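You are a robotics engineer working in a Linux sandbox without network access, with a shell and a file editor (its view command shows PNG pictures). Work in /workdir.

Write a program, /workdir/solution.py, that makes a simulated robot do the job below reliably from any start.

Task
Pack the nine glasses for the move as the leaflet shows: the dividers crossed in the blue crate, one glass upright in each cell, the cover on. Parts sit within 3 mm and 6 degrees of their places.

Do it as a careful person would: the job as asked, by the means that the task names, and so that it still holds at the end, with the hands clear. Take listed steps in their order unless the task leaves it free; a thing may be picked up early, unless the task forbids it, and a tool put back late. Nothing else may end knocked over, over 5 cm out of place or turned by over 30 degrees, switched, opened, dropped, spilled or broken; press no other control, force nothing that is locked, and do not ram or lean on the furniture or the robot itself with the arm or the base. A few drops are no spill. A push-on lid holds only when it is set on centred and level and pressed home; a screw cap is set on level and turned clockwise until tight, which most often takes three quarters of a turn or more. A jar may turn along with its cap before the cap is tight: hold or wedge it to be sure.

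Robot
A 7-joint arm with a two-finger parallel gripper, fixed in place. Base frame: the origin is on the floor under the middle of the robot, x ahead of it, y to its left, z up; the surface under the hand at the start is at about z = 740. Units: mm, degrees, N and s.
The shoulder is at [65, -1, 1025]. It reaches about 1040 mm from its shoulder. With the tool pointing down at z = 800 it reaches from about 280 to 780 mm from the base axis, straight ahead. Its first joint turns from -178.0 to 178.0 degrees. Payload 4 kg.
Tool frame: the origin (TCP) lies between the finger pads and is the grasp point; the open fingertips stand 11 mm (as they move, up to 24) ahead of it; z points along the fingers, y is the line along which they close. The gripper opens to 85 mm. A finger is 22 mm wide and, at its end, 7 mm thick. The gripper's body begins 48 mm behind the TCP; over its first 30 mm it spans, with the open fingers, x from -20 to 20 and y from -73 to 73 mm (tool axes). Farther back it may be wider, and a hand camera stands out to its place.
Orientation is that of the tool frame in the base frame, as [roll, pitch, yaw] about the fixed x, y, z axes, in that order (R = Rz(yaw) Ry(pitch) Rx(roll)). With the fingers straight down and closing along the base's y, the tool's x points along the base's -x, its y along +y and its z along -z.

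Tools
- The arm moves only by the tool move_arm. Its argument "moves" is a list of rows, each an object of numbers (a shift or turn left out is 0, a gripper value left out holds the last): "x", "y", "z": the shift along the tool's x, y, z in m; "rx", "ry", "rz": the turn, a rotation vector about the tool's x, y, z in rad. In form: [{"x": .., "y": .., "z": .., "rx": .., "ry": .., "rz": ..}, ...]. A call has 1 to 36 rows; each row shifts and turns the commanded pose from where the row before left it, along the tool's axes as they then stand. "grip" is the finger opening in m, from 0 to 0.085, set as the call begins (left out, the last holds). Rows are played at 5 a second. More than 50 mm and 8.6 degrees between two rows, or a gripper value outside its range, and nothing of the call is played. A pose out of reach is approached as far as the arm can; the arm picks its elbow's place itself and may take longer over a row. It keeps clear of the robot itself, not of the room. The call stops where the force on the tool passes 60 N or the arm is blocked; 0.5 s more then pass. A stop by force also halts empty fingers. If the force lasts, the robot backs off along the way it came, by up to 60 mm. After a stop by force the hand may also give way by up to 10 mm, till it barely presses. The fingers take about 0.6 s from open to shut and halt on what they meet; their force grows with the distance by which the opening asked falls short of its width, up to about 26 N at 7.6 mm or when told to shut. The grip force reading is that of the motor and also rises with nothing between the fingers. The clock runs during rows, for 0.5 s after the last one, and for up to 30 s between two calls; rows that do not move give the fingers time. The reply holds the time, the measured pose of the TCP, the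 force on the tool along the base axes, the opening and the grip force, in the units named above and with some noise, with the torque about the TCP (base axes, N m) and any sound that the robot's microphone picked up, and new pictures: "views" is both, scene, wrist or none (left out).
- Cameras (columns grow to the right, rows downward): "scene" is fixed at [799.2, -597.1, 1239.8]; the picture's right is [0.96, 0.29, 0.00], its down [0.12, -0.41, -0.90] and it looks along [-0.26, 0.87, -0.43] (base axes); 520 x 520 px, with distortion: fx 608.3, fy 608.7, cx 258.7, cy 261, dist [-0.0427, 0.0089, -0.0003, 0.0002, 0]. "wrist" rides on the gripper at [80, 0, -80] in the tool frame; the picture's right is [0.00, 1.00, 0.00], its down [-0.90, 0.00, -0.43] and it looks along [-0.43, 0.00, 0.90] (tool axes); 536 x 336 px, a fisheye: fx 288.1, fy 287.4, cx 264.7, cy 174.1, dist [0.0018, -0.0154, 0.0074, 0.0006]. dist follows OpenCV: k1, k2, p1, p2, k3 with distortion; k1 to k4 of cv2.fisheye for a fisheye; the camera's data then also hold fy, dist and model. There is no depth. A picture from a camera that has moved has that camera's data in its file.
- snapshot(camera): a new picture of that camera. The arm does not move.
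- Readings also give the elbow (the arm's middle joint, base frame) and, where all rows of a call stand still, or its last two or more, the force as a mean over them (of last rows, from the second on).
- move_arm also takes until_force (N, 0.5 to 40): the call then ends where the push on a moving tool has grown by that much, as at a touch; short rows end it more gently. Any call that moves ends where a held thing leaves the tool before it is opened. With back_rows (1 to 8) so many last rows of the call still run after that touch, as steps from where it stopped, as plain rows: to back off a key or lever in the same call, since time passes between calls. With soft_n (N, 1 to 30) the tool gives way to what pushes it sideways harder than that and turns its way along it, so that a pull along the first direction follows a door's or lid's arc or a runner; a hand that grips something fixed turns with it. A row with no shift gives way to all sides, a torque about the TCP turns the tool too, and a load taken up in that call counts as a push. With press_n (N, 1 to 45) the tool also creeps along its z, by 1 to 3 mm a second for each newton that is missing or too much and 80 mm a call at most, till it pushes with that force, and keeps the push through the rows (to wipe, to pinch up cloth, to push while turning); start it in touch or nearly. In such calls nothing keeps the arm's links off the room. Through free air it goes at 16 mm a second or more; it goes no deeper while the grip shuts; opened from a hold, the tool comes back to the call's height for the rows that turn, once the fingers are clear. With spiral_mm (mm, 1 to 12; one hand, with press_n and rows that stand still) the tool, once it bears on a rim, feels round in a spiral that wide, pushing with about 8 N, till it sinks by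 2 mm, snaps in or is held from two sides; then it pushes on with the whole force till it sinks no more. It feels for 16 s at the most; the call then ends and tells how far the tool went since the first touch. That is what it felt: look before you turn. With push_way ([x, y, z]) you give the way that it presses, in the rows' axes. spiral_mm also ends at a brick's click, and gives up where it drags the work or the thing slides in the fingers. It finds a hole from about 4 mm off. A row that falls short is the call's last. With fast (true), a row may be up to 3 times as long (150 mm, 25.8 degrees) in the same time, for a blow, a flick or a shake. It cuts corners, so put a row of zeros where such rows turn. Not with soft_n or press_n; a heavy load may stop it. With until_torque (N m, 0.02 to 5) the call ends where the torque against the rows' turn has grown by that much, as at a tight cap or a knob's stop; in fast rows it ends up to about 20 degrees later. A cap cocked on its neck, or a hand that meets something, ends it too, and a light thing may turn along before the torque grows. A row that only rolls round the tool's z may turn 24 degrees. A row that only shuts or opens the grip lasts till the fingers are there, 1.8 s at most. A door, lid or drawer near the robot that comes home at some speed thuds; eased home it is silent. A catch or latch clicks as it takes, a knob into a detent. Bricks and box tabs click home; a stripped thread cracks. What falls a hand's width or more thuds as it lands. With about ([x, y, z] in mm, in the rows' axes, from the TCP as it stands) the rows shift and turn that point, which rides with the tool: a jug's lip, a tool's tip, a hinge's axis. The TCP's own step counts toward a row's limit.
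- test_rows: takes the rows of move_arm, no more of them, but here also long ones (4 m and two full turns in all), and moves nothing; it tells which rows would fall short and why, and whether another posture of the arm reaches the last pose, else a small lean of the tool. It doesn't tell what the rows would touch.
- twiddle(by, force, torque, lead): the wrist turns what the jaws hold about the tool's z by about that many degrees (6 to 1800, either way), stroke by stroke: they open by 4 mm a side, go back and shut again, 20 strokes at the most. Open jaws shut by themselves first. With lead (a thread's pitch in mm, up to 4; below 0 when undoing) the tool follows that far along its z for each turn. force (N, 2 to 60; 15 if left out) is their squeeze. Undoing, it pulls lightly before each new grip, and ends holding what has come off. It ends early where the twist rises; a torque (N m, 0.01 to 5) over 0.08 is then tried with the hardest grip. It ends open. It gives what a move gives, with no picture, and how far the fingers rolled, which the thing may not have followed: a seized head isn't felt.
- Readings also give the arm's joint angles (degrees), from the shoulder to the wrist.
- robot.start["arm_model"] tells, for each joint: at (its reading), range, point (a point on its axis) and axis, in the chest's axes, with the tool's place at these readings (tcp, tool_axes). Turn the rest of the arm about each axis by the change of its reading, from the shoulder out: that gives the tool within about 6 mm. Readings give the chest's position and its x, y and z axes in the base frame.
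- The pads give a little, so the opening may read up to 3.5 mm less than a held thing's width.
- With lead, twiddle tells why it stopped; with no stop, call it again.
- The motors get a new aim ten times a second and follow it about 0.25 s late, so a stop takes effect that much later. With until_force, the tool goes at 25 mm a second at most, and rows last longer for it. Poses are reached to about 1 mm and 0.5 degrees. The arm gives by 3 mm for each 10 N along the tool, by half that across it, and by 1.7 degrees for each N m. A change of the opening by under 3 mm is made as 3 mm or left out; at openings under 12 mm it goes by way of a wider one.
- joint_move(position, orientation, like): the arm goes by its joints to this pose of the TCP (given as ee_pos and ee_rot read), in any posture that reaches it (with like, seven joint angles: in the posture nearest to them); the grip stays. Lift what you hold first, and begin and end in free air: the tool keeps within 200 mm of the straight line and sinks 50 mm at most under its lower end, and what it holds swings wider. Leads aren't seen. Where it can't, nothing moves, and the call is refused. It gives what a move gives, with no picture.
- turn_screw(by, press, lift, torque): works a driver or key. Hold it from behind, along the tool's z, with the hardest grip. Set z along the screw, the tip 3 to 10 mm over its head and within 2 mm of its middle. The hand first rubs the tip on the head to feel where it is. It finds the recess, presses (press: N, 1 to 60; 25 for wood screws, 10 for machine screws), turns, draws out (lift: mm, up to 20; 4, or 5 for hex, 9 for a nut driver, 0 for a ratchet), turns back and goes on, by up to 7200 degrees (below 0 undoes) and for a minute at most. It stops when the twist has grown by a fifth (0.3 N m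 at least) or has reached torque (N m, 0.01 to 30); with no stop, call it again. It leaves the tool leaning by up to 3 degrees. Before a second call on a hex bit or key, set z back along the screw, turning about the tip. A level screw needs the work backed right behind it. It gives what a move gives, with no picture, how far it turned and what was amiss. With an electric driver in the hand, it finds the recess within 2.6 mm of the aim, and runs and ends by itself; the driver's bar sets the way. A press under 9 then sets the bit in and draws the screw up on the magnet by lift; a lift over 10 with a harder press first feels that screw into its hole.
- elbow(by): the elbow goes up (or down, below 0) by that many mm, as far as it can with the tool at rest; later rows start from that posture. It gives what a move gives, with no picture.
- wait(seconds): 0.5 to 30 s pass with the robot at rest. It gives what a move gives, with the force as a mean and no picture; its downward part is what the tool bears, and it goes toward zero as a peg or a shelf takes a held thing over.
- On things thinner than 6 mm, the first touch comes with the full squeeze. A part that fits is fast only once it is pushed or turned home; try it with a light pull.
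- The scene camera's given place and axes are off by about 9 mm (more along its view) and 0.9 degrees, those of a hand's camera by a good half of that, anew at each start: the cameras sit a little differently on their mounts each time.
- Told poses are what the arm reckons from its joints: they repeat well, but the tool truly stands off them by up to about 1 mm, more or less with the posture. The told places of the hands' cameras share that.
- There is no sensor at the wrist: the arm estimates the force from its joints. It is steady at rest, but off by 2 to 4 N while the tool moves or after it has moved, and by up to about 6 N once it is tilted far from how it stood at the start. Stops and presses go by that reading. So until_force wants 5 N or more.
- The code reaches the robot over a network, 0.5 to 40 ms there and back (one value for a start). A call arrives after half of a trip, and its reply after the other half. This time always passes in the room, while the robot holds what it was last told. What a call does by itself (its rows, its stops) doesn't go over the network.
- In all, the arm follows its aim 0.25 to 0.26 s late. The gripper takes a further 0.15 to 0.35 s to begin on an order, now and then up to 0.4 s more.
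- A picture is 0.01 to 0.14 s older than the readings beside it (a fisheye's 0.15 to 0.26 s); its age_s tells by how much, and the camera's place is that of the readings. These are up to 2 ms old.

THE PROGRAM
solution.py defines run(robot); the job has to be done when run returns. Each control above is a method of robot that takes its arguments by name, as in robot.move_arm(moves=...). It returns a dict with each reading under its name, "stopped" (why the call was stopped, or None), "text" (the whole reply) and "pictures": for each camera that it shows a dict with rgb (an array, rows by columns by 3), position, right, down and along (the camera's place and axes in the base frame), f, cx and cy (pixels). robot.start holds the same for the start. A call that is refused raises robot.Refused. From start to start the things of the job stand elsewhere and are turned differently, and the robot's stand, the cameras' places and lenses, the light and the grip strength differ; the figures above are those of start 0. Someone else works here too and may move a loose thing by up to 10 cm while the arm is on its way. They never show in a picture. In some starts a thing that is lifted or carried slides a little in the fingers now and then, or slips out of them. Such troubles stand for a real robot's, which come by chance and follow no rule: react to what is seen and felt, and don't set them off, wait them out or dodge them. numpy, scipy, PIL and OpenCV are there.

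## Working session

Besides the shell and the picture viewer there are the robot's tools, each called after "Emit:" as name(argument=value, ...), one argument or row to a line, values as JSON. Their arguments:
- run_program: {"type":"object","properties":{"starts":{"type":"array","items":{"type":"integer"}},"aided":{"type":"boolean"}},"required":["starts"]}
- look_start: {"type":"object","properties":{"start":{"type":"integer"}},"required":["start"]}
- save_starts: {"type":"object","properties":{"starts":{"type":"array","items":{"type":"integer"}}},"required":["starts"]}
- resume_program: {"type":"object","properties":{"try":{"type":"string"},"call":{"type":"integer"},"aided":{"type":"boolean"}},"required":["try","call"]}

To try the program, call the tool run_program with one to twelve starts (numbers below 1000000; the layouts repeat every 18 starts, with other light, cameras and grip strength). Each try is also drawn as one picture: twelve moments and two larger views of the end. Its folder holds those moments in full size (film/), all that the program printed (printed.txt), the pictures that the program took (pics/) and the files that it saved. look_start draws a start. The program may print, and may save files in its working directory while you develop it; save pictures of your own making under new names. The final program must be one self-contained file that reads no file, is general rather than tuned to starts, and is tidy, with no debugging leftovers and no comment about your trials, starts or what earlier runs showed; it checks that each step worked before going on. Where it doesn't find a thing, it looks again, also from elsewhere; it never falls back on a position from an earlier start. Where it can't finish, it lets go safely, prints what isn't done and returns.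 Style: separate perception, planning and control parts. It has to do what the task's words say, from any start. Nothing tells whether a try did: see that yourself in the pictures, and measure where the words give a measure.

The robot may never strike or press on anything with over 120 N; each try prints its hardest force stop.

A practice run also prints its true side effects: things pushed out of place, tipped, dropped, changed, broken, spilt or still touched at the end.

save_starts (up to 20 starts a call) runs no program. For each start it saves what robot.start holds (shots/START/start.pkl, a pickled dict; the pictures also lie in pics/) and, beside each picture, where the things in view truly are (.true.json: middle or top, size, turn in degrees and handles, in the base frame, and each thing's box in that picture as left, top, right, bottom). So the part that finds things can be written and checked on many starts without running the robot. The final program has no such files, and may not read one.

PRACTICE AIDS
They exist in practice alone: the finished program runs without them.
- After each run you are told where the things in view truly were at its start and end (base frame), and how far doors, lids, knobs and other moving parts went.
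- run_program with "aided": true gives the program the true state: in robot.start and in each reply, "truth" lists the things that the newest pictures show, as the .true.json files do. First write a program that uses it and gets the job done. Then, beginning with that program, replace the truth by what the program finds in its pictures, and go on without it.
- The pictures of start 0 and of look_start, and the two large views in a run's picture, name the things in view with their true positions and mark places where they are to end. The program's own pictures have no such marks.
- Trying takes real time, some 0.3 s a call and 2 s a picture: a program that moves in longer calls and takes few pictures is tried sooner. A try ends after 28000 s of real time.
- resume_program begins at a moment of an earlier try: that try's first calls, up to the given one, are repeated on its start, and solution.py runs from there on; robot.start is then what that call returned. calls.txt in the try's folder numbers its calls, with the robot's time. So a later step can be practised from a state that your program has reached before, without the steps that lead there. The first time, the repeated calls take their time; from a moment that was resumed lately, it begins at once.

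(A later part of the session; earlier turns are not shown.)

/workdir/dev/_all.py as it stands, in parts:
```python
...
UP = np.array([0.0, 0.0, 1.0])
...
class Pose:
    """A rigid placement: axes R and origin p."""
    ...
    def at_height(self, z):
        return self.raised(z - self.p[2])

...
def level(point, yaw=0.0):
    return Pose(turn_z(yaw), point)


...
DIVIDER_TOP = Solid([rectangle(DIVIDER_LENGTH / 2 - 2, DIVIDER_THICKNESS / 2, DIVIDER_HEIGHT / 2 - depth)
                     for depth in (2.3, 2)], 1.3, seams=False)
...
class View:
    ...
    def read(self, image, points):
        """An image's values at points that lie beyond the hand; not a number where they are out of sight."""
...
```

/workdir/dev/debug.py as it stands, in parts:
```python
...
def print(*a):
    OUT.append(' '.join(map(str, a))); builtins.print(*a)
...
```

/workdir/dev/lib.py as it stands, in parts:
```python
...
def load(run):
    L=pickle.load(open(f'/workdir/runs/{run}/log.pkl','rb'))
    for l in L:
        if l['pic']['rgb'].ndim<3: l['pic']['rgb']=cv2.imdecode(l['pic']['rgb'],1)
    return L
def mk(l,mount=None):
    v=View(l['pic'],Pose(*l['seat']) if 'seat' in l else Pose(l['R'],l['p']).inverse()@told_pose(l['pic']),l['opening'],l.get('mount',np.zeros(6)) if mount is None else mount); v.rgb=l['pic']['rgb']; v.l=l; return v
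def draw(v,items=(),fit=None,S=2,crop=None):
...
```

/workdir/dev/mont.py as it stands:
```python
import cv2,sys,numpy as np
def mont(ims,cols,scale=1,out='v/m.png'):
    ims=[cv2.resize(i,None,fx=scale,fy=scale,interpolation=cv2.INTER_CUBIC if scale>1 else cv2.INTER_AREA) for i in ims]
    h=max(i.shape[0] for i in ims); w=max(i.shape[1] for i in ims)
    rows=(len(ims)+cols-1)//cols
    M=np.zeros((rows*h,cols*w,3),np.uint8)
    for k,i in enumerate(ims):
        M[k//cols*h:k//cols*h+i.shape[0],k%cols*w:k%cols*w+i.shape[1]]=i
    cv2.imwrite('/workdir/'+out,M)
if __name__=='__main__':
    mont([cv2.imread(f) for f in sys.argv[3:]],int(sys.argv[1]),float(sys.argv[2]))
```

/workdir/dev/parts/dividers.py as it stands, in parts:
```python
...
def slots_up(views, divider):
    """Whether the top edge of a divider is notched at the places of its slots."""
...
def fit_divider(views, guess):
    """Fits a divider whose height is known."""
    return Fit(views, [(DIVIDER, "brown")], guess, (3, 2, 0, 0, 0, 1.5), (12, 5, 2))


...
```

Emit:
run_program(
  starts=[39,40,41,43,46,47,49,51],
  aided=true,
)

```text
start 39: the program ran to its end; ended at 297 s after 186 calls; force stops 0; side effects: none; picture: runs/016_start39/film.png
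truly, at the start (base frame, mm): card divider middle [646.0, 69.0, 777.0], turned 45.0 degrees; card divider middle [667.0, 47.0, 777.0], turned 45.0 degrees; card divider middle [689.0, 25.0, 777.0], turned 45.0 degrees; card divider middle [711.0, 3.0, 777.0], turned 45.0 degrees; juice glass middle [238.0, 323.0, 791.0], turned -152.0 degrees; juice glass middle [282.0, 407.0, 791.0], turned -135.0 degrees; juice glass middle [345.0, 444.0, 791.0], turned -45.0 degrees; juice glass middle [286.0, 266.0, 791.0], turned -45.0 degrees; juice glass middle [345.0, 325.0, 791.0], turned -45.0 degrees; juice glass middle [404.0, 385.0, 791.0], turned -45.0 degrees; juice glass middle [489.0, 18.0, 791.0], turned 60.0 degrees; juice glass middle [396.0, 250.0, 791.0], turned 143.0 degrees; juice glass middle [464.0, 325.0, 791.0], turned -45.0 degrees; crate cover middle [811.0, -135.0, 794.0], turned -176.0 degrees; glass crate middle [544.0, 170.0, 779.0], turned -45.0 degrees; black work board middle [569.0, 145.0, 754.0], turned -45.0 degrees
truly, at the end (base frame, mm): card divider middle [566.0, 191.0, 782.0], turned -45.0 degrees; card divider middle [523.0, 148.0, 782.0], turned -45.0 degrees; card divider middle [566.0, 149.0, 782.0], turned 45.0 degrees; card divider middle [524.0, 191.0, 782.0], turned 45.0 degrees; juice glass middle [238.0, 323.0, 791.0], turned -152.0 degrees; juice glass middle [282.0, 407.0, 791.0], turned -135.0 degrees; juice glass middle [345.0, 444.0, 791.0], turned -45.0 degrees; juice glass middle [286.0, 266.0, 791.0], turned -45.0 degrees; juice glass middle [345.0, 325.0, 791.0], turned -45.0 degrees; juice glass middle [404.0, 385.0, 791.0], turned -45.0 degrees; juice glass middle [489.0, 18.0, 791.0], turned 60.0 degrees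; juice glass middle [396.0, 250.0, 791.0], turned 143.0 degrees; juice glass middle [464.0, 325.0, 791.0], turned -45.0 degrees; crate cover middle [811.0, -135.0, 794.0], turned -176.0 degrees; glass crate middle [544.0, 170.0, 779.0], turned -45.0 degrees; black work board middle [569.0, 145.0, 754.0], turned -45.0 degrees
DROP 2 1
divider 2: injected drop
  found [([195.0, 0.0, -15.0], 35, True)] truth [([194.0, 0.0, -15.0], 45.0, 34)]
  found [([181.0, 0.0, -12.0], 0, True)] truth [([180.0, 0.0, -12.0], 45.0, 0)]
dividers [([-1.0, 30.0, -23.0], -45.0, 0), ([-1.0, -31.0, -23.0], -45.0, 0), ([29.0, 0.0, -23.0], 45.0, 180), ([-30.0, 0.0, -23.0], 45.0, 180)]
Not done: glass 1
time 297.1 j7 130.9 pics 48

start 40: the program ran to its end; ended at 305 s after 201 calls; force stops 0; side effects: none; picture: runs/016_start40/film.png
truly, at the start (base frame, mm): card divider middle [539.0, 175.0, 777.0], turned 45.0 degrees; card divider middle [561.0, 153.0, 777.0], turned 45.0 degrees; card divider middle [583.0, 131.0, 777.0], turned 45.0 degrees; card divider middle [605.0, 109.0, 777.0], turned 45.0 degrees; juice glass middle [95.0, 480.0, 791.0], turned -55.0 degrees; juice glass middle [216.0, 513.0, 791.0], turned -31.0 degrees; juice glass middle [181.0, 678.0, 764.0], turned 41.0 degrees; juice glass middle [180.0, 372.0, 791.0], turned -45.0 degrees; juice glass middle [239.0, 431.0, 791.0], turned -45.0 degrees; juice glass middle [298.0, 491.0, 791.0], turned -45.0 degrees; juice glass middle [230.0, 287.0, 791.0], turned -102.0 degrees; juice glass middle [274.0, 220.0, 791.0], turned -133.0 degrees; juice glass middle [358.0, 431.0, 791.0], turned -45.0 degrees; crate cover middle [745.0, 20.0, 794.0], turned 54.0 degrees; black work board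 middle [463.0, 251.0, 754.0], turned -45.0 degrees; glass crate middle [438.0, 276.0, 779.0], turned -45.0 degrees
truly, at the end (base frame, mm): card divider middle [460.0, 297.0, 782.0], turned -45.0 degrees; card divider middle [418.0, 254.0, 782.0], turned -45.0 degrees; card divider middle [460.0, 255.0, 782.0], turned 45.0 degrees; card divider middle [417.0, 297.0, 782.0], turned 45.0 degrees; juice glass middle [95.0, 480.0, 791.0], turned -55.0 degrees; juice glass middle [216.0, 513.0, 791.0], turned -31.0 degrees; juice glass middle [181.0, 678.0, 764.0], turned 41.0 degrees; juice glass middle [180.0, 372.0, 791.0], turned -45.0 degrees; juice glass middle [239.0, 431.0, 791.0], turned -45.0 degrees; juice glass middle [298.0, 491.0, 791.0], turned -45.0 degrees; juice glass middle [230.0, 287.0, 791.0], turned -102.0 degrees; juice glass middle [274.0, 220.0, 791.0], turned -133.0 degrees; juice glass middle [358.0, 431.0, 791.0], turned -45.0 degrees; crate cover middle [747.0, 18.0, 794.0], turned 53.0 degrees; glass crate middle [439.0, 276.0, 779.0], turned -45.0 degrees; black work board middle [463.0, 251.0, 754.0], turned -45.0 degrees
DROP 3 -1
divider 3: injected drop
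  found [([172.0, -1.0, -35.0], 89, False)] truth [([170.0, -2.0, -34.0], 45.0, 90)]
  found [([309.0, 22.0, 7.0], 89, True)] truth [([307.0, 22.0, 8.0], 54.0, 90)]
dividers [([-1.0, 28.0, -22.0], -45.0, 0), ([-0.0, -32.0, -22.0], -45.0, 0), ([29.0, -1.0, -22.0], 45.0, 180), ([-31.0, -2.0, -22.0], 45.0, 180)]
Not done: glass 1
time 305.4 j7 148.1 pics 50

start 41: the program ran to its end; ended at 715 s after 454 calls; force stops 0; side effects: none; picture: runs/016_start41/film.png
truly, at the start (base frame, mm): card divider middle [504.0, 210.0, 777.0], turned 45.0 degrees; card divider middle [526.0, 188.0, 777.0], turned 45.0 degrees; card divider middle [548.0, 166.0, 777.0], turned 45.0 degrees; card divider middle [570.0, 144.0, 777.0], turned 45.0 degrees; juice glass middle [62.0, 464.0, 791.0], turned 146.0 degrees; juice glass middle [122.0, 548.0, 791.0], turned -128.0 degrees; juice glass middle [204.0, 586.0, 791.0], turned -45.0 degrees; juice glass middle [134.0, 382.0, 791.0], turned -55.0 degrees; juice glass middle [195.0, 448.0, 791.0], turned -81.0 degrees; juice glass middle [263.0, 526.0, 791.0], turned -45.0 degrees; juice glass middle [215.0, 262.0, 791.0], turned 92.0 degrees; juice glass middle [281.0, 199.0, 791.0], turned -134.0 degrees; juice glass middle [322.0, 467.0, 791.0], turned -45.0 degrees; crate cover middle [684.0, 36.0, 794.0], turned 73.0 degrees; glass crate middle [403.0, 311.0, 779.0], turned -45.0 degrees; black work board middle [428.0, 286.0, 754.0], turned -45.0 degrees
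truly, at the end (base frame, mm): card divider middle [425.0, 332.0, 782.0], turned -44.0 degrees; card divider middle [382.0, 290.0, 782.0], turned -45.0 degrees; card divider middle [425.0, 290.0, 782.0], turned -135.0 degrees; card divider middle [383.0, 332.0, 782.0], turned -135.0 degrees; juice glass middle [62.0, 464.0, 791.0], turned 146.0 degrees; juice glass middle [122.0, 548.0, 791.0], turned -128.0 degrees; juice glass middle [204.0, 586.0, 791.0], turned -45.0 degrees; juice glass middle [134.0, 382.0, 791.0], turned -55.0 degrees; juice glass middle [195.0, 448.0, 791.0], turned -81.0 degrees; juice glass middle [263.0, 526.0, 791.0], turned -45.0 degrees; juice glass middle [215.0, 262.0, 791.0], turned 92.0 degrees; juice glass middle [281.0, 199.0, 791.0], turned -134.0 degrees; juice glass middle [322.0, 467.0, 791.0], turned -45.0 degrees; crate cover middle [690.0, 34.0, 794.0], turned 73.0 degrees; glass crate middle [404.0, 311.0, 779.0], turned -45.0 degrees; black work board middle [428.0, 287.0, 754.0], turned -45.0 degrees
divider 2: the part slipped out of the fingers
  found [([173.0, -0.0, -28.0], 0, True)] truth []
DROP 3 -1
divider 3: injected drop
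  found [([169.0, -0.0, -34.0], 89, True)] truth [([170.0, 0.0, -33.0], 45.0, 90)]
divider 3: the part slipped out of the fingers
  found [([186.0, -0.0, -34.0], 90, False)] truth [([188.0, 0.0, -33.0], 47.0, 90)]
  found [([182.0, -0.0, -34.0], 89, False)] truth [([183.0, 0.0, -33.0], 47.0, 90)]
  found [([312.0, -39.0, 8.0], 89, False)] truth [([313.0, -38.0, 9.0], 73.0, 90)]
divider 3: the part does not go all the way down
  found [([338.0, -25.0, 8.0], 87, False)] truth [([339.0, -24.0, 9.0], 74.0, 90)]
  found [([314.0, -37.0, 8.0], 89, False)] truth [([314.0, -38.0, 9.0], 73.0, 90)]
divider 3: the part does not go all the way down
  found [([49.0, -0.0, 2.0], 1, False)] truth [([49.0, -0.0, 3.0], -149.0, 179)]
divider 3: the part does not go all the way down
  found [([53.0, 2.0, 16.0], 7, False)] truth [([54.0, 3.0, 17.0], -145.0, 170)]
divider 4: the part does not go all the way down
  found [([234.0, -1.0, -27.0], 0, False)] truth []
dividers [([1.0, 30.0, -21.0], -44.0, 0), ([-0.0, -30.0, -21.0], -45.0, 0), ([30.0, -0.0, -21.0], -135.0, 180), ([-29.0, 0.0, -21.0], -135.0, 180)]
Not done: glass 1
time 715.3 j7 134.6 pics 116

start 43: the program ran to its end; ended at 291 s after 195 calls; force stops 0; side effects: none; picture: runs/016_start43/film.png
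truly, at the start (base frame, mm): card divider middle [575.0, 210.0, 777.0], turned 45.0 degrees; card divider middle [597.0, 188.0, 777.0], turned 45.0 degrees; card divider middle [619.0, 166.0, 777.0], turned 45.0 degrees; card divider middle [641.0, 144.0, 777.0], turned 45.0 degrees; juice glass middle [168.0, 452.0, 791.0], turned -126.0 degrees; juice glass middle [122.0, 514.0, 791.0], turned 62.0 degrees; juice glass middle [276.0, 663.0, 791.0], turned -57.0 degrees; juice glass middle [242.0, 386.0, 791.0], turned -35.0 degrees; juice glass middle [274.0, 467.0, 791.0], turned -45.0 degrees; juice glass middle [334.0, 526.0, 791.0], turned -45.0 degrees; juice glass middle [386.0, 188.0, 791.0], turned -60.0 degrees; juice glass middle [108.0, 618.0, 764.0], turned -136.0 degrees; juice glass middle [328.0, 407.0, 791.0], turned -146.0 degrees; crate cover middle [745.0, 7.0, 794.0], turned -49.0 degrees; glass crate middle [474.0, 311.0, 779.0], turned -45.0 degrees; black work board middle [499.0, 286.0, 754.0], turned -45.0 degrees
truly, at the end (base frame, mm): card divider middle [495.0, 333.0, 782.0], turned -45.0 degrees; card divider middle [452.0, 290.0, 782.0], turned -45.0 degrees; card divider middle [495.0, 290.0, 782.0], turned 45.0 degrees; card divider middle [453.0, 333.0, 782.0], turned 45.0 degrees; juice glass middle [168.0, 452.0, 791.0], turned -126.0 degrees; juice glass middle [122.0, 514.0, 791.0], turned 62.0 degrees; juice glass middle [276.0, 663.0, 791.0], turned -57.0 degrees; juice glass middle [242.0, 386.0, 791.0], turned -35.0 degrees; juice glass middle [274.0, 467.0, 791.0], turned -45.0 degrees; juice glass middle [334.0, 526.0, 791.0], turned -45.0 degrees; juice glass middle [386.0, 188.0, 791.0], turned -60.0 degrees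; juice glass middle [108.0, 618.0, 764.0], turned -136.0 degrees; juice glass middle [328.0, 407.0, 791.0], turned -146.0 degrees; crate cover middle [745.0, 7.0, 794.0], turned -49.0 degrees; glass crate middle [473.0, 311.0, 779.0], turned -45.0 degrees; black work board middle [499.0, 286.0, 754.0], turned -45.0 degrees
DROP 4 -1
divider 4: injected drop
  found [([202.0, -0.0, -34.0], 89, True)] truth [([203.0, -1.0, -34.0], 45.0, 90)]
  found [([316.0, -16.0, 8.0], 89, False)] truth [([317.0, -17.0, 8.0], 41.0, 90)]
dividers [([-0.0, 30.0, -22.0], -45.0, 0), ([0.0, -31.0, -22.0], -45.0, 0), ([30.0, -0.0, -22.0], 45.0, 180), ([-30.0, 0.0, -22.0], 45.0, 180)]
Not done: glass 1
time 290.8 j7 137.6 pics 50

start 46: the program ran to its end; ended at 379 s after 247 calls; force stops 0; side effects: none; picture: runs/016_start46/film.png
truly, at the start (base frame, mm): card divider middle [610.0, 104.0, 777.0], turned 45.0 degrees; card divider middle [632.0, 82.0, 777.0], turned 45.0 degrees; card divider middle [654.0, 60.0, 777.0], turned 45.0 degrees; card divider middle [676.0, 38.0, 777.0], turned 45.0 degrees; juice glass middle [180.0, 376.0, 791.0], turned 49.0 degrees; juice glass middle [224.0, 438.0, 791.0], turned 3.0 degrees; juice glass middle [310.0, 479.0, 791.0], turned -45.0 degrees; juice glass middle [250.0, 301.0, 791.0], turned -45.0 degrees; juice glass middle [310.0, 361.0, 791.0], turned -45.0 degrees; juice glass middle [369.0, 420.0, 791.0], turned -45.0 degrees; juice glass middle [282.0, 213.0, 791.0], turned -22.0 degrees; juice glass middle [369.0, 301.0, 791.0], turned -45.0 degrees; juice glass middle [428.0, 361.0, 791.0], turned -45.0 degrees; crate cover middle [776.0, -73.0, 794.0], turned 64.0 degrees
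truly, at the end (base frame, mm): card divider middle [530.0, 226.0, 782.0], turned -45.0 degrees; card divider middle [488.0, 184.0, 782.0], turned -45.0 degrees; card divider middle [529.0, 184.0, 782.0], turned 45.0 degrees; card divider middle [488.0, 226.0, 782.0], turned 45.0 degrees; juice glass middle [180.0, 376.0, 791.0], turned 49.0 degrees; juice glass middle [224.0, 438.0, 791.0], turned 3.0 degrees; juice glass middle [310.0, 479.0, 791.0], turned -45.0 degrees; juice glass middle [250.0, 301.0, 791.0], turned -45.0 degrees; juice glass middle [310.0, 361.0, 791.0], turned -45.0 degrees; juice glass middle [369.0, 420.0, 791.0], turned -45.0 degrees; juice glass middle [282.0, 213.0, 791.0], turned -22.0 degrees; juice glass middle [369.0, 301.0, 791.0], turned -45.0 degrees; juice glass middle [428.0, 361.0, 791.0], turned -45.0 degrees; crate cover middle [776.0, -73.0, 794.0], turned 64.0 degrees; glass crate middle [509.0, 205.0, 779.0], turned -45.0 degrees; black work board middle [534.0, 180.0, 754.0], turned -45.0 degrees
DROP 4 1
divider 4: injected drop
  found [([251.0, 1.0, -15.0], 30, False)] truth [([251.0, -0.0, -15.0], 48.0, 151)]
divider 4: the fingers met something on their way to the part
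  found [([251.0, 1.0, -15.0], 30, False)] truth [([251.0, -0.0, -15.0], 48.0, 151)]
divider 4: the fingers met something on their way to the part
  found [([251.0, 1.0, -15.0], 30, False)] truth [([251.0, -1.0, -15.0], 48.0, 151)]
divider 4: the fingers met something on their way to the part
  found [([250.0, 1.0, -15.0], 30, False)] truth [([250.0, -0.0, -15.0], 48.0, 151)]
  found [([236.0, -1.0, -12.0], 1, False)] truth [([237.0, -1.0, -12.0], 48.0, 180)]
dividers [([0.0, 29.0, -23.0], -45.0, 0), ([0.0, -31.0, -23.0], -45.0, 0), ([29.0, -2.0, -23.0], 45.0, 180), ([-29.0, -1.0, -23.0], 45.0, 180)]
Not done: glass 1
time 378.7 j7 124.9 pics 75

start 47: the program ran to its end; ended at 285 s after 180 calls; force stops 0; side effects: none; picture: runs/016_start47/film.png
truly, at the start (base frame, mm): card divider middle [681.0, 175.0, 777.0], turned 45.0 degrees; card divider middle [703.0, 153.0, 777.0], turned 45.0 degrees; card divider middle [725.0, 131.0, 777.0], turned 45.0 degrees; card divider middle [747.0, 109.0, 777.0], turned 45.0 degrees; juice glass middle [250.0, 409.0, 791.0], turned 51.0 degrees; juice glass middle [326.0, 508.0, 791.0], turned 122.0 degrees; juice glass middle [380.0, 550.0, 791.0], turned -45.0 degrees; juice glass middle [321.0, 372.0, 791.0], turned -45.0 degrees; juice glass middle [380.0, 431.0, 791.0], turned -45.0 degrees; juice glass middle [440.0, 491.0, 791.0], turned -45.0 degrees; juice glass middle [164.0, 528.0, 764.0], turned -128.0 degrees; juice glass middle [516.0, 105.0, 791.0], turned 116.0 degrees; juice glass middle [295.0, 586.0, 779.0], turned 145.0 degrees; crate cover middle [837.0, -42.0, 794.0], turned -144.0 degrees; glass crate middle [580.0, 276.0, 779.0], turned -45.0 degrees; black work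 board middle [605.0, 251.0, 754.0], turned -45.0 degrees
truly, at the end (base frame, mm): card divider middle [601.0, 298.0, 782.0], turned -45.0 degrees; card divider middle [559.0, 255.0, 782.0], turned -45.0 degrees; card divider middle [602.0, 255.0, 782.0], turned 45.0 degrees; card divider middle [559.0, 297.0, 782.0], turned 45.0 degrees; juice glass middle [250.0, 409.0, 791.0], turned 51.0 degrees; juice glass middle [326.0, 508.0, 791.0], turned 122.0 degrees; juice glass middle [380.0, 550.0, 791.0], turned -45.0 degrees; juice glass middle [321.0, 372.0, 791.0], turned -45.0 degrees; juice glass middle [380.0, 431.0, 791.0], turned -45.0 degrees; juice glass middle [440.0, 491.0, 791.0], turned -45.0 degrees; juice glass middle [164.0, 528.0, 764.0], turned -128.0 degrees; juice glass middle [516.0, 105.0, 791.0], turned 116.0 degrees; juice glass middle [295.0, 586.0, 779.0], turned 145.0 degrees; crate cover middle [837.0, -42.0, 794.0], turned -144.0 degrees; glass crate middle [580.0, 276.0, 779.0], turned -45.0 degrees; black work board middle [605.0, 251.0, 754.0], turned -45.0 degrees
DROP 1 1
divider 1: injected drop
  found [([162.0, -1.0, -16.0], 38, True)] truth [([163.0, -1.0, -15.0], 45.0, 36)]
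  found [([146.0, -1.0, -12.0], 0, True)] truth [([147.0, -0.0, -11.0], 46.0, 0)]
dividers [([0.0, 30.0, -22.0], -45.0, 0), ([0.0, -30.0, -22.0], -45.0, 0), ([31.0, 0.0, -22.0], 45.0, 180), ([-29.0, -0.0, -22.0], 45.0, 180)]
Not done: glass 1
time 285.1 j7 123.8 pics 47

start 49: the program ran to its end; ended at 474 s after 317 calls; force stops 0; side effects: none; picture: runs/016_start49/film.png
truly, at the start (base frame, mm): card divider middle [610.0, 245.0, 777.0], turned 45.0 degrees; card divider middle [632.0, 224.0, 777.0], turned 45.0 degrees; card divider middle [654.0, 202.0, 777.0], turned 45.0 degrees; card divider middle [676.0, 180.0, 777.0], turned 45.0 degrees; juice glass middle [155.0, 546.0, 791.0], turned -89.0 degrees; juice glass middle [251.0, 390.0, 791.0], turned -118.0 degrees; juice glass middle [290.0, 674.0, 791.0], turned -50.0 degrees; juice glass middle [216.0, 474.0, 791.0], turned -116.0 degrees; juice glass middle [310.0, 502.0, 791.0], turned -45.0 degrees; juice glass middle [369.0, 562.0, 791.0], turned -45.0 degrees; juice glass middle [431.0, 216.0, 791.0], turned -101.0 degrees; juice glass middle [369.0, 443.0, 791.0], turned -45.0 degrees; juice glass middle [428.0, 502.0, 791.0], turned -45.0 degrees; crate cover middle [778.0, 31.0, 794.0], turned -62.0 degrees
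truly, at the end (base frame, mm): card divider middle [531.0, 367.0, 782.0], turned -45.0 degrees; card divider middle [489.0, 324.0, 782.0], turned -45.0 degrees; card divider middle [531.0, 325.0, 782.0], turned 45.0 degrees; card divider middle [676.0, 180.0, 777.0], turned 45.0 degrees; juice glass middle [155.0, 546.0, 791.0], turned -89.0 degrees; juice glass middle [251.0, 390.0, 791.0], turned -118.0 degrees; juice glass middle [216.0, 474.0, 791.0], turned -116.0 degrees; juice glass middle [310.0, 502.0, 791.0], turned -45.0 degrees; juice glass middle [431.0, 216.0, 791.0], turned -101.0 degrees; juice glass middle [369.0, 443.0, 791.0], turned -45.0 degrees; juice glass middle [428.0, 502.0, 791.0], turned -45.0 degrees; crate cover middle [778.0, 31.0, 794.0], turned -62.0 degrees; black work board middle [534.0, 322.0, 754.0], turned -45.0 degrees; glass crate middle [510.0, 346.0, 779.0], turned -45.0 degrees; leaflet middle [764.0, 526.0, 873.0], turned -44.0 degrees
DROP 2 -1
divider 2: injected drop
  found [([138.0, 0.0, -34.0], 90, False)] truth [([139.0, 0.0, -35.0], 45.0, 90)]
  found [([144.0, 2.0, -34.0], 89, False)] truth [([144.0, 3.0, -35.0], 45.0, 90)]
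  found [([385.0, -121.0, 8.0], 87, True)] truth [([386.0, -121.0, 7.0], 118.0, 90)]
divider 4: the divider's slots point the wrong way
  found [([234.0, -1.0, -26.0], 0, False)] truth []
divider 4: the divider's slots point the wrong way
  found [([236.0, -0.0, -28.0], 0, False)] truth []
divider 4: the divider's slots point the wrong way
  found [([235.0, 1.0, -29.0], 0, False)] truth []
divider 4: the divider's slots point the wrong way
  found [([234.0, -0.0, -28.0], 0, False)] truth []
divider 4: the divider's slots point the wrong way
  found [([235.0, -0.0, -27.0], 0, False)] truth []
divider 4: the divider's slots point the wrong way
  found [([235.0, -1.0, -29.0], 0, False)] truth []
divider 4: the divider's slots point the wrong way
  found [([235.0, 0.0, -27.0], 0, False)] truth []
divider 4: the divider's slots point the wrong way
  found [([235.0, 0.0, -29.0], 0, False)] truth []
divider 4: the divider's slots point the wrong way
  found [([235.0, -1.0, -27.0], 0, False)] truth []
divider 4: the divider's slots point the wrong way
Not done: divider 4, glass 1, glass 2, glass 3, glass 4, glass 5, glass 6, glass 7, glass 8, glass 9, checking the cells, the cover
time 474.0 j7 175.7 pics 115

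start 51: the program ran to its end; ended at 303 s after 200 calls; force stops 0; side effects: none; picture: runs/016_start51/film.png
truly, at the start (base frame, mm): card divider middle [575.0, 139.0, 777.0], turned 45.0 degrees; card divider middle [597.0, 117.0, 777.0], turned 45.0 degrees; card divider middle [619.0, 96.0, 777.0], turned 45.0 degrees; card divider middle [641.0, 74.0, 777.0], turned 45.0 degrees; juice glass middle [134.0, 397.0, 791.0], turned -15.0 degrees; juice glass middle [215.0, 455.0, 791.0], turned -45.0 degrees; juice glass middle [274.0, 515.0, 791.0], turned -45.0 degrees; juice glass middle [197.0, 299.0, 791.0], turned 93.0 degrees; juice glass middle [274.0, 396.0, 791.0], turned -45.0 degrees; juice glass middle [334.0, 455.0, 791.0], turned -45.0 degrees; juice glass middle [421.0, 67.0, 791.0], turned -39.0 degrees; juice glass middle [300.0, 315.0, 791.0], turned 53.0 degrees; juice glass middle [393.0, 396.0, 791.0], turned -45.0 degrees; crate cover middle [759.0, -10.0, 794.0], turned 128.0 degrees; glass crate middle [474.0, 241.0, 779.0], turned -45.0 degrees; black work board middle [498.0, 216.0, 754.0], turned -45.0 degrees
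truly, at the end (base frame, mm): card divider middle [495.0, 262.0, 782.0], turned -45.0 degrees; card divider middle [452.0, 219.0, 782.0], turned -45.0 degrees; card divider middle [495.0, 219.0, 782.0], turned 45.0 degrees; card divider middle [453.0, 262.0, 782.0], turned 45.0 degrees; juice glass middle [134.0, 397.0, 791.0], turned -15.0 degrees; juice glass middle [215.0, 455.0, 791.0], turned -45.0 degrees; juice glass middle [274.0, 515.0, 791.0], turned -45.0 degrees; juice glass middle [197.0, 299.0, 791.0], turned 93.0 degrees; juice glass middle [274.0, 396.0, 791.0], turned -45.0 degrees; juice glass middle [334.0, 455.0, 791.0], turned -45.0 degrees; juice glass middle [421.0, 67.0, 791.0], turned -39.0 degrees; juice glass middle [300.0, 315.0, 791.0], turned 53.0 degrees; juice glass middle [393.0, 396.0, 791.0], turned -45.0 degrees; crate cover middle [759.0, -10.0, 794.0], turned 128.0 degrees; glass crate middle [474.0, 241.0, 779.0], turned -45.0 degrees; black work board middle [498.0, 216.0, 754.0], turned -45.0 degrees
DROP 4 -1
divider 4: injected drop
  found [([202.0, -2.0, -34.0], 88, True)] truth [([203.0, -2.0, -35.0], 45.0, 90)]
  found [([288.0, 34.0, 7.0], 89, False)] truth [([289.0, 34.0, 7.0], 38.0, 90)]
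dividers [([0.0, 30.0, -23.0], -45.0, 0), ([0.0, -31.0, -23.0], -45.0, 0), ([31.0, -1.0, -23.0], 45.0, 180), ([-29.0, 0.0, -23.0], 45.0, 180)]
Not done: glass 1
time 302.8 j7 123.4 pics 50
```

```bash
cd /workdir/runs; sed -n '/DROP/,$p' 016_start49/out.txt | grep -v 'found' | grep -v 'look/go $' | cut -c1-200 | head -48; cd ../dev; python - <<'E'
from lib import *
L=load('016_start49'); ims=[]
for l in [l for l in L if 'grip_divider' in l['tag']][:5]:
    v=mk(l); c=Pose(*l['crate']); T=min([t for t in l['truth'] if 'divider' in t['name']],key=lambda t:np.linalg.norm(t['centre']-l['p']))
    d=fit_divider([v],level(T['centre'],45).at_height(c.p[2]-27.4)).pose
    along = np.arange(-75.0, 75.1, 0.5); pts=d(np.outer(along,[1,0,0])+25*UP); e=v.read(v.brown,pts)
    print(T['tilt'],slots_up([v],d),np.round(e[::10]).tolist())
    ims.append(draw(v,[(DIVIDER_TOP,d)],S=1))
mont(ims[1:],2,1.3)
E
```

```text
DROP 2 -1
divider 2: injected drop
      top 0.00 [0. 0. 0.] 0.0
    call 88 SLOW 6.5 rows 5
    call 92 SLOW 6.2 rows 15
    #30 call 93 set_divider/fetch_divider/advance_divider/drag_divider/approach_divider/go 
    call 94 t=159.9 set_divider/fetch_divider/advance_divider/drag_divider p=[606.3, 249.0, 795.8] F=[-0.1, 0.8, -2.1] op=0.0 stop=stopped in row 11: the force on the tool changed by as much  
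    call 104 SLOW 7.0 rows 7
    call 108 SLOW 5.6 rows 14
    #36 call 109 set_divider/fetch_divider/advance_divider/lay_out_divider/surround_flat/approach_divider/go 
      fit 0.92 [the divider has moved] in crate [144.    2.9 -35.4] up [ 0.1 57.3] - truth [-0.3  0.1 -0.7] tilt 90
    call 114 t=193.2 set_divider/fetch_divider/advance_divider/lay_out_divider/surround_flat/surround p=[613.3, 246.0, 788.2] F=[-0.4, 3.1, 0.0] op=58.4 stop=None 
    #37 call 119 set_divider/fetch_divider/advance_divider/lay_out_divider 
      fit 0.53 [the cover has moved] in crate [411.4 -33.7   4.6] up [-0.  0.] - truth [-1.6  0.6 15.2] tilt 0
    call 124 t=207.1 set_divider/fetch_divider/advance_divider/lay_out_divider/lower p=[696.5, -11.3, 831.1] F=[0.6, 0.8, 0.7] op=49.9 stop=stopped in row 6: the force on the tool changed by as much a
    call 135 SLOW 7.0 rows 10
    #43 call 140 set_divider/fetch_divider/advance_divider/scoop_divider/surround_flat/approach_divider/go JOINTS [-64.5, 64.9, -62.2, 112.0, 13.4, -0.9, 145.7] model [101.2  49.1 121.3]
      fit 0.62 [the divider has moved] in crate [ 384.9 -123.6    8.2] up [-0.  57.2] - truth [-2.8 -1.4  0.8] tilt 90
    call 142 t=239.0 set_divider/fetch_divider/advance_divider/scoop_divider/surround_flat/surround p=[678.6, -9.8, 840.1] F=[0.8, 0.7, 2.0] op=66.4 stop=None 
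    #44 call 148 set_divider/align JOINTS [27.4, 41.3, -21.1, 82.1, -157.0, -60.2, 79.9] model [ 7.2 57.4 88.1]
      fit 0.92 [the part does not sit ] in crate [  1.  -31.7  36.4] up [-0.   0.1] - truth [-0.9  0.7  8. ] tilt 2
    call 150 t=257.0 set_divider/lower p=[495.0, 319.8, 826.9] F=[-0.4, 3.0, -1.0] op=4.0 stop=stopped in row 14: the force on the tool changed by as much  
    call 153 t=260.4 set_divider/lower p=[495.3, 319.4, 826.7] F=[0.3, 0.8, -0.8] op=4.0 stop=stopped in row 4: the force on the tool changed by as much a 
    #45 call 160 set_divider/divider_in/look/go JOINTS [32.0, 39.5, -21.5, 80.8, -154.0, -64.8, 74.6] model [11.3 61.4 94.4]
    #46 call 162 set_divider/divider_in/look/go JOINTS [35.1, 50.0, -21.5, 59.8, -152.9, -74.8, 78.1] model [10.4 71.6 92.4]
      top 0.70 [-0.  -1.  -0.6] 0.3
    #47 call 164 set_divider/fetch_divider/advance_divider/grip_divider/approach_divider/go JOINTS [-2.4, 72.7, -83.8, 51.9, -107.4, -95.9, 175.5] model [ 0.1 74.  25.6]
      fit 0.89 [the divider has moved] in crate [204.9  -0.2 -27.4] up [0. 0.] - truth [0.2 0.5 0.3] tilt 180
    call 169 t=281.6 set_divider/fetch_divider/advance_divider/grip_divider/surround p=[661.6, 211.5, 793.7] F=[-0.2, 1.1, 1.4] op=18.4 stop=None 
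    #48 call 175 set_divider/align JOINTS [6.3, 77.1, -92.5, 69.6, -101.4, -96.9, 148.6] model [ 0.  62.5 10.2]
      fit 0.96 [the part does not sit ] in crate [28.  -0.5 37. ] up [-0.2  0.1] - truth [-0.1  0.4 -0.4] tilt 180
    call 180 t=297.0 set_divider/lower p=[538.5, 333.5, 798.5] F=[0.0, 0.2, 0.7] op=4.0 stop=stopped in row 15: the force on the tool changed by as much  
    #49 call 187 set_divider/divider_in/look/go JOINTS [-1.4, 72.7, -96.6, 83.1, -100.3, -90.8, 141.6] model [ 2.3 50.2 12.7]
    #50 call 189 set_divider/divider_in/look/go JOINTS [5.9, 71.5, -95.7, 86.1, -100.5, -89.7, 131.8] model [ 0.9 47.7  3.6]
      top 0.79 [ 0.  -0.4  0.1] 0.3
    call 190 set_divider/fetch_divider/advance_divider/grip_divider/approach_divider/go SHORT .5, 51.0, -87.8, -106.4, 175.3] elbow: [474.1, -27.9, 1096.9] out of reach, approached as far as the arm c
    #51 call 191 set_divider/fetch_divider/advance_divider/grip_divider/approach_divider/go JOINTS [-2.0, 81.0, -104.5, 51.0, -87.8, -106.4, 175.3] model [ 0.1 74.1 26.9]
      fit 0.83 [the divider has moved] in crate [236.1  -0.3 -27.4] up [0. 0.] - truth [1.  0.1 0.3] tilt 180
divider 4: the divider's slots point the wrong way
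    #52 call 193 set_divider/check_crate/look_down/look/go JOINTS [-7.8, 73.5, -112.6, 107.1, -91.6, -92.3, 122.9] model [ 8.8 29.4 16.6]
    #53 call 195 set_divider/divider_in/look/go JOINTS [5.8, 76.9, -103.1, 85.7, -94.9, -96.9, 132.1] model [ 1.3 48.5  5.2]
    #54 call 197 set_divider/divider_in/look/go JOINTS [-1.5, 77.9, -104.1, 83.1, -94.3, -97.3, 142.1] model [ 2.9 50.  14.8]
      top 0.02 [0.  2.6 5.6] 1.2
    #55 call 199 set_divider/spy_rec/search_divider/look_down/look/go JOINTS [-23.0, 77.4, -115.9, 104.1, -92.9, -92.3, 140.9] model [20.3 34.1 42.9]
    #56 call 201 set_divider/spy_rec/search_divider/look_down/look/go JOINTS [-24.4, 80.2, -114.5, 85.0, -90.3, -91.3, 162.6] model [21.2 44.1 49.9]
    call 202 set_divider/spy_rec/search_divider/look_down/look/go SHORT , 78.6, -87.0, -96.4, 175.3] elbow: [418.0, -217.0, 1070.0] out of reach, approached as far as the arm can: row 3 (row 3: joint 
    #57 call 203 set_divider/spy_rec/search_divider/look_down/look/go JOINTS [-29.1, 84.6, -121.0, 78.6, -87.0, -96.4, 175.3] model [23.7 50.  59.5]
    call 204 set_divider/fetch_divider/advance_divider/grip_divider/approach_divider/go SHORT 8, 60.3, -88.5, -102.8, 175.4] elbow: [463.0, -100.0, 1097.1] out of reach, approached as far as the arm c
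0 True [72.0, 73.0, 73.0, 73.0, 74.0, 75.0, 75.0, 74.0, 63.0, 41.0, 37.0, 75.0, 74.0, 74.0, 73.0, 73.0, 72.0, 73.0, 73.0, 74.0, 54.0, 37.0, 47.0, 74.0, 74.0, 75.0, 74.0, 73.0, 72.0, 71.0, 73.0]
0 True [74.0, 73.0, 73.0, 74.0, 73.0, 72.0, 69.0, 68.0, 63.0, 44.0, 38.0, 76.0, 76.0, 74.0, 74.0, 75.0, 73.0, 74.0, 76.0, 74.0, 55.0, 39.0, 42.0, 74.0, 73.0, 75.0, 75.0, 74.0, 71.0, 75.0, 75.0]
180 False [75.0, 76.0, 73.0, 73.0, 74.0, 76.0, 73.0, 68.0, 67.0, 66.0, 66.0, 68.0, 66.0, 68.0, 69.0, 71.0, 74.0, 74.0, 75.0, 74.0, 73.0, 75.0, 75.0, 76.0, 74.0, 74.0, 75.0, 73.0, 72.0, 71.0, 72.0]
180 True [nan, nan, nan, nan, nan, nan, nan, nan, nan, nan, nan, nan, nan, nan, 64.0, 64.0, 63.0, 61.0, 65.0, 67.0, 66.0, 68.0, 68.0, 68.0, 69.0, 70.0, 69.0, 67.0, 69.0, 70.0, 69.0]
180 True [nan, nan, nan, nan, nan, nan, nan, nan, nan, 71.0, 68.0, 69.0, 69.0, 69.0, 70.0, 69.0, 70.0, 68.0, 70.0, 68.0, 68.0, 69.0, 68.0, 67.0, 65.0, 66.0, 68.0, 64.0, 65.0, 64.0, 66.0]
```

View /workdir/v/m.png

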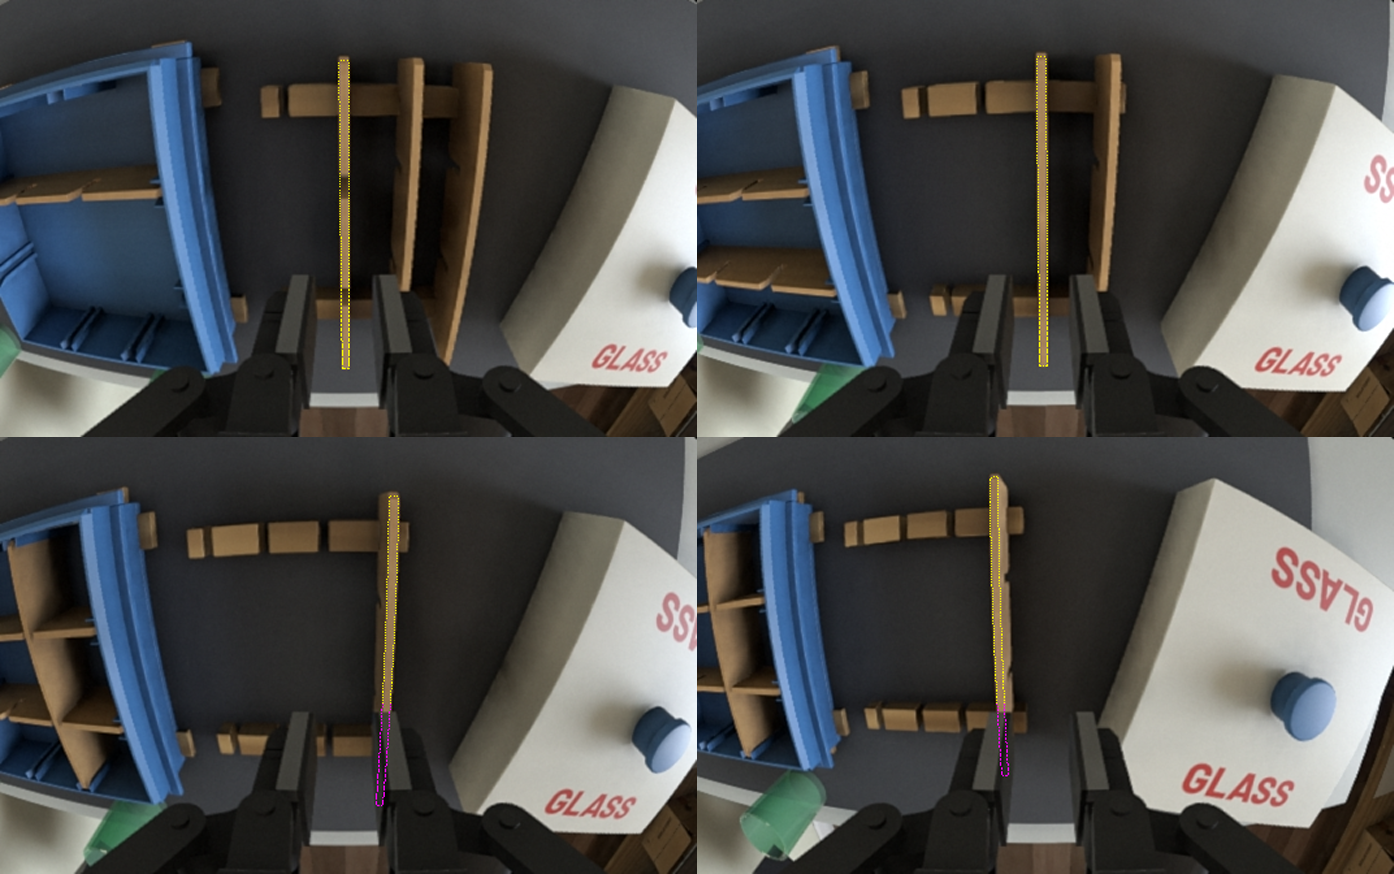

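```bash
cd /workdir; ls; ls dev dev/parts; wc -l dev/parts/*
```

```text
dev
pics
runs
shots
solution.py
start0
v
dev:
_all.py
aided1.py
base0.py
build.py
cal.pkl
cal1.py
cal2.py
cam0.py
chan.py
debug.py
e1.py
ed.py
inj1.py
inj2.py
inj3.py
inj4.py
lib.py
mont.py
parts
parts_008
parts_012
score.py
t_cal.py
t_cells.py
t_cov.py
t_dend.py
t_dend2.py
t_dfind.py
t_dims.py
t_div.py
t_fallen.py
t_flat.py
t_gclose.py
t_gdims.py
t_gfind.py
t_green.py
t_held.py
t_held2.py
t_miss.py
t_plan.py
t_reach.py
t_seat.py
t_slots.py
t_survey.py
t_x.py
x004.npy

dev/parts:
camera.py
consts.py
control.py
cover.py
crate.py
dividers.py
geom.py
glasses.py
head.py
job.py
plan.py
shapes.py
  191 dev/parts/camera.py
   40 dev/parts/consts.py
  108 dev/parts/control.py
   32 dev/parts/cover.py
   62 dev/parts/crate.py
   78 dev/parts/dividers.py
   90 dev/parts/geom.py
   94 dev/parts/glasses.py
   11 dev/parts/head.py
  525 dev/parts/job.py
  218 dev/parts/plan.py
   85 dev/parts/shapes.py
 1534 total
```

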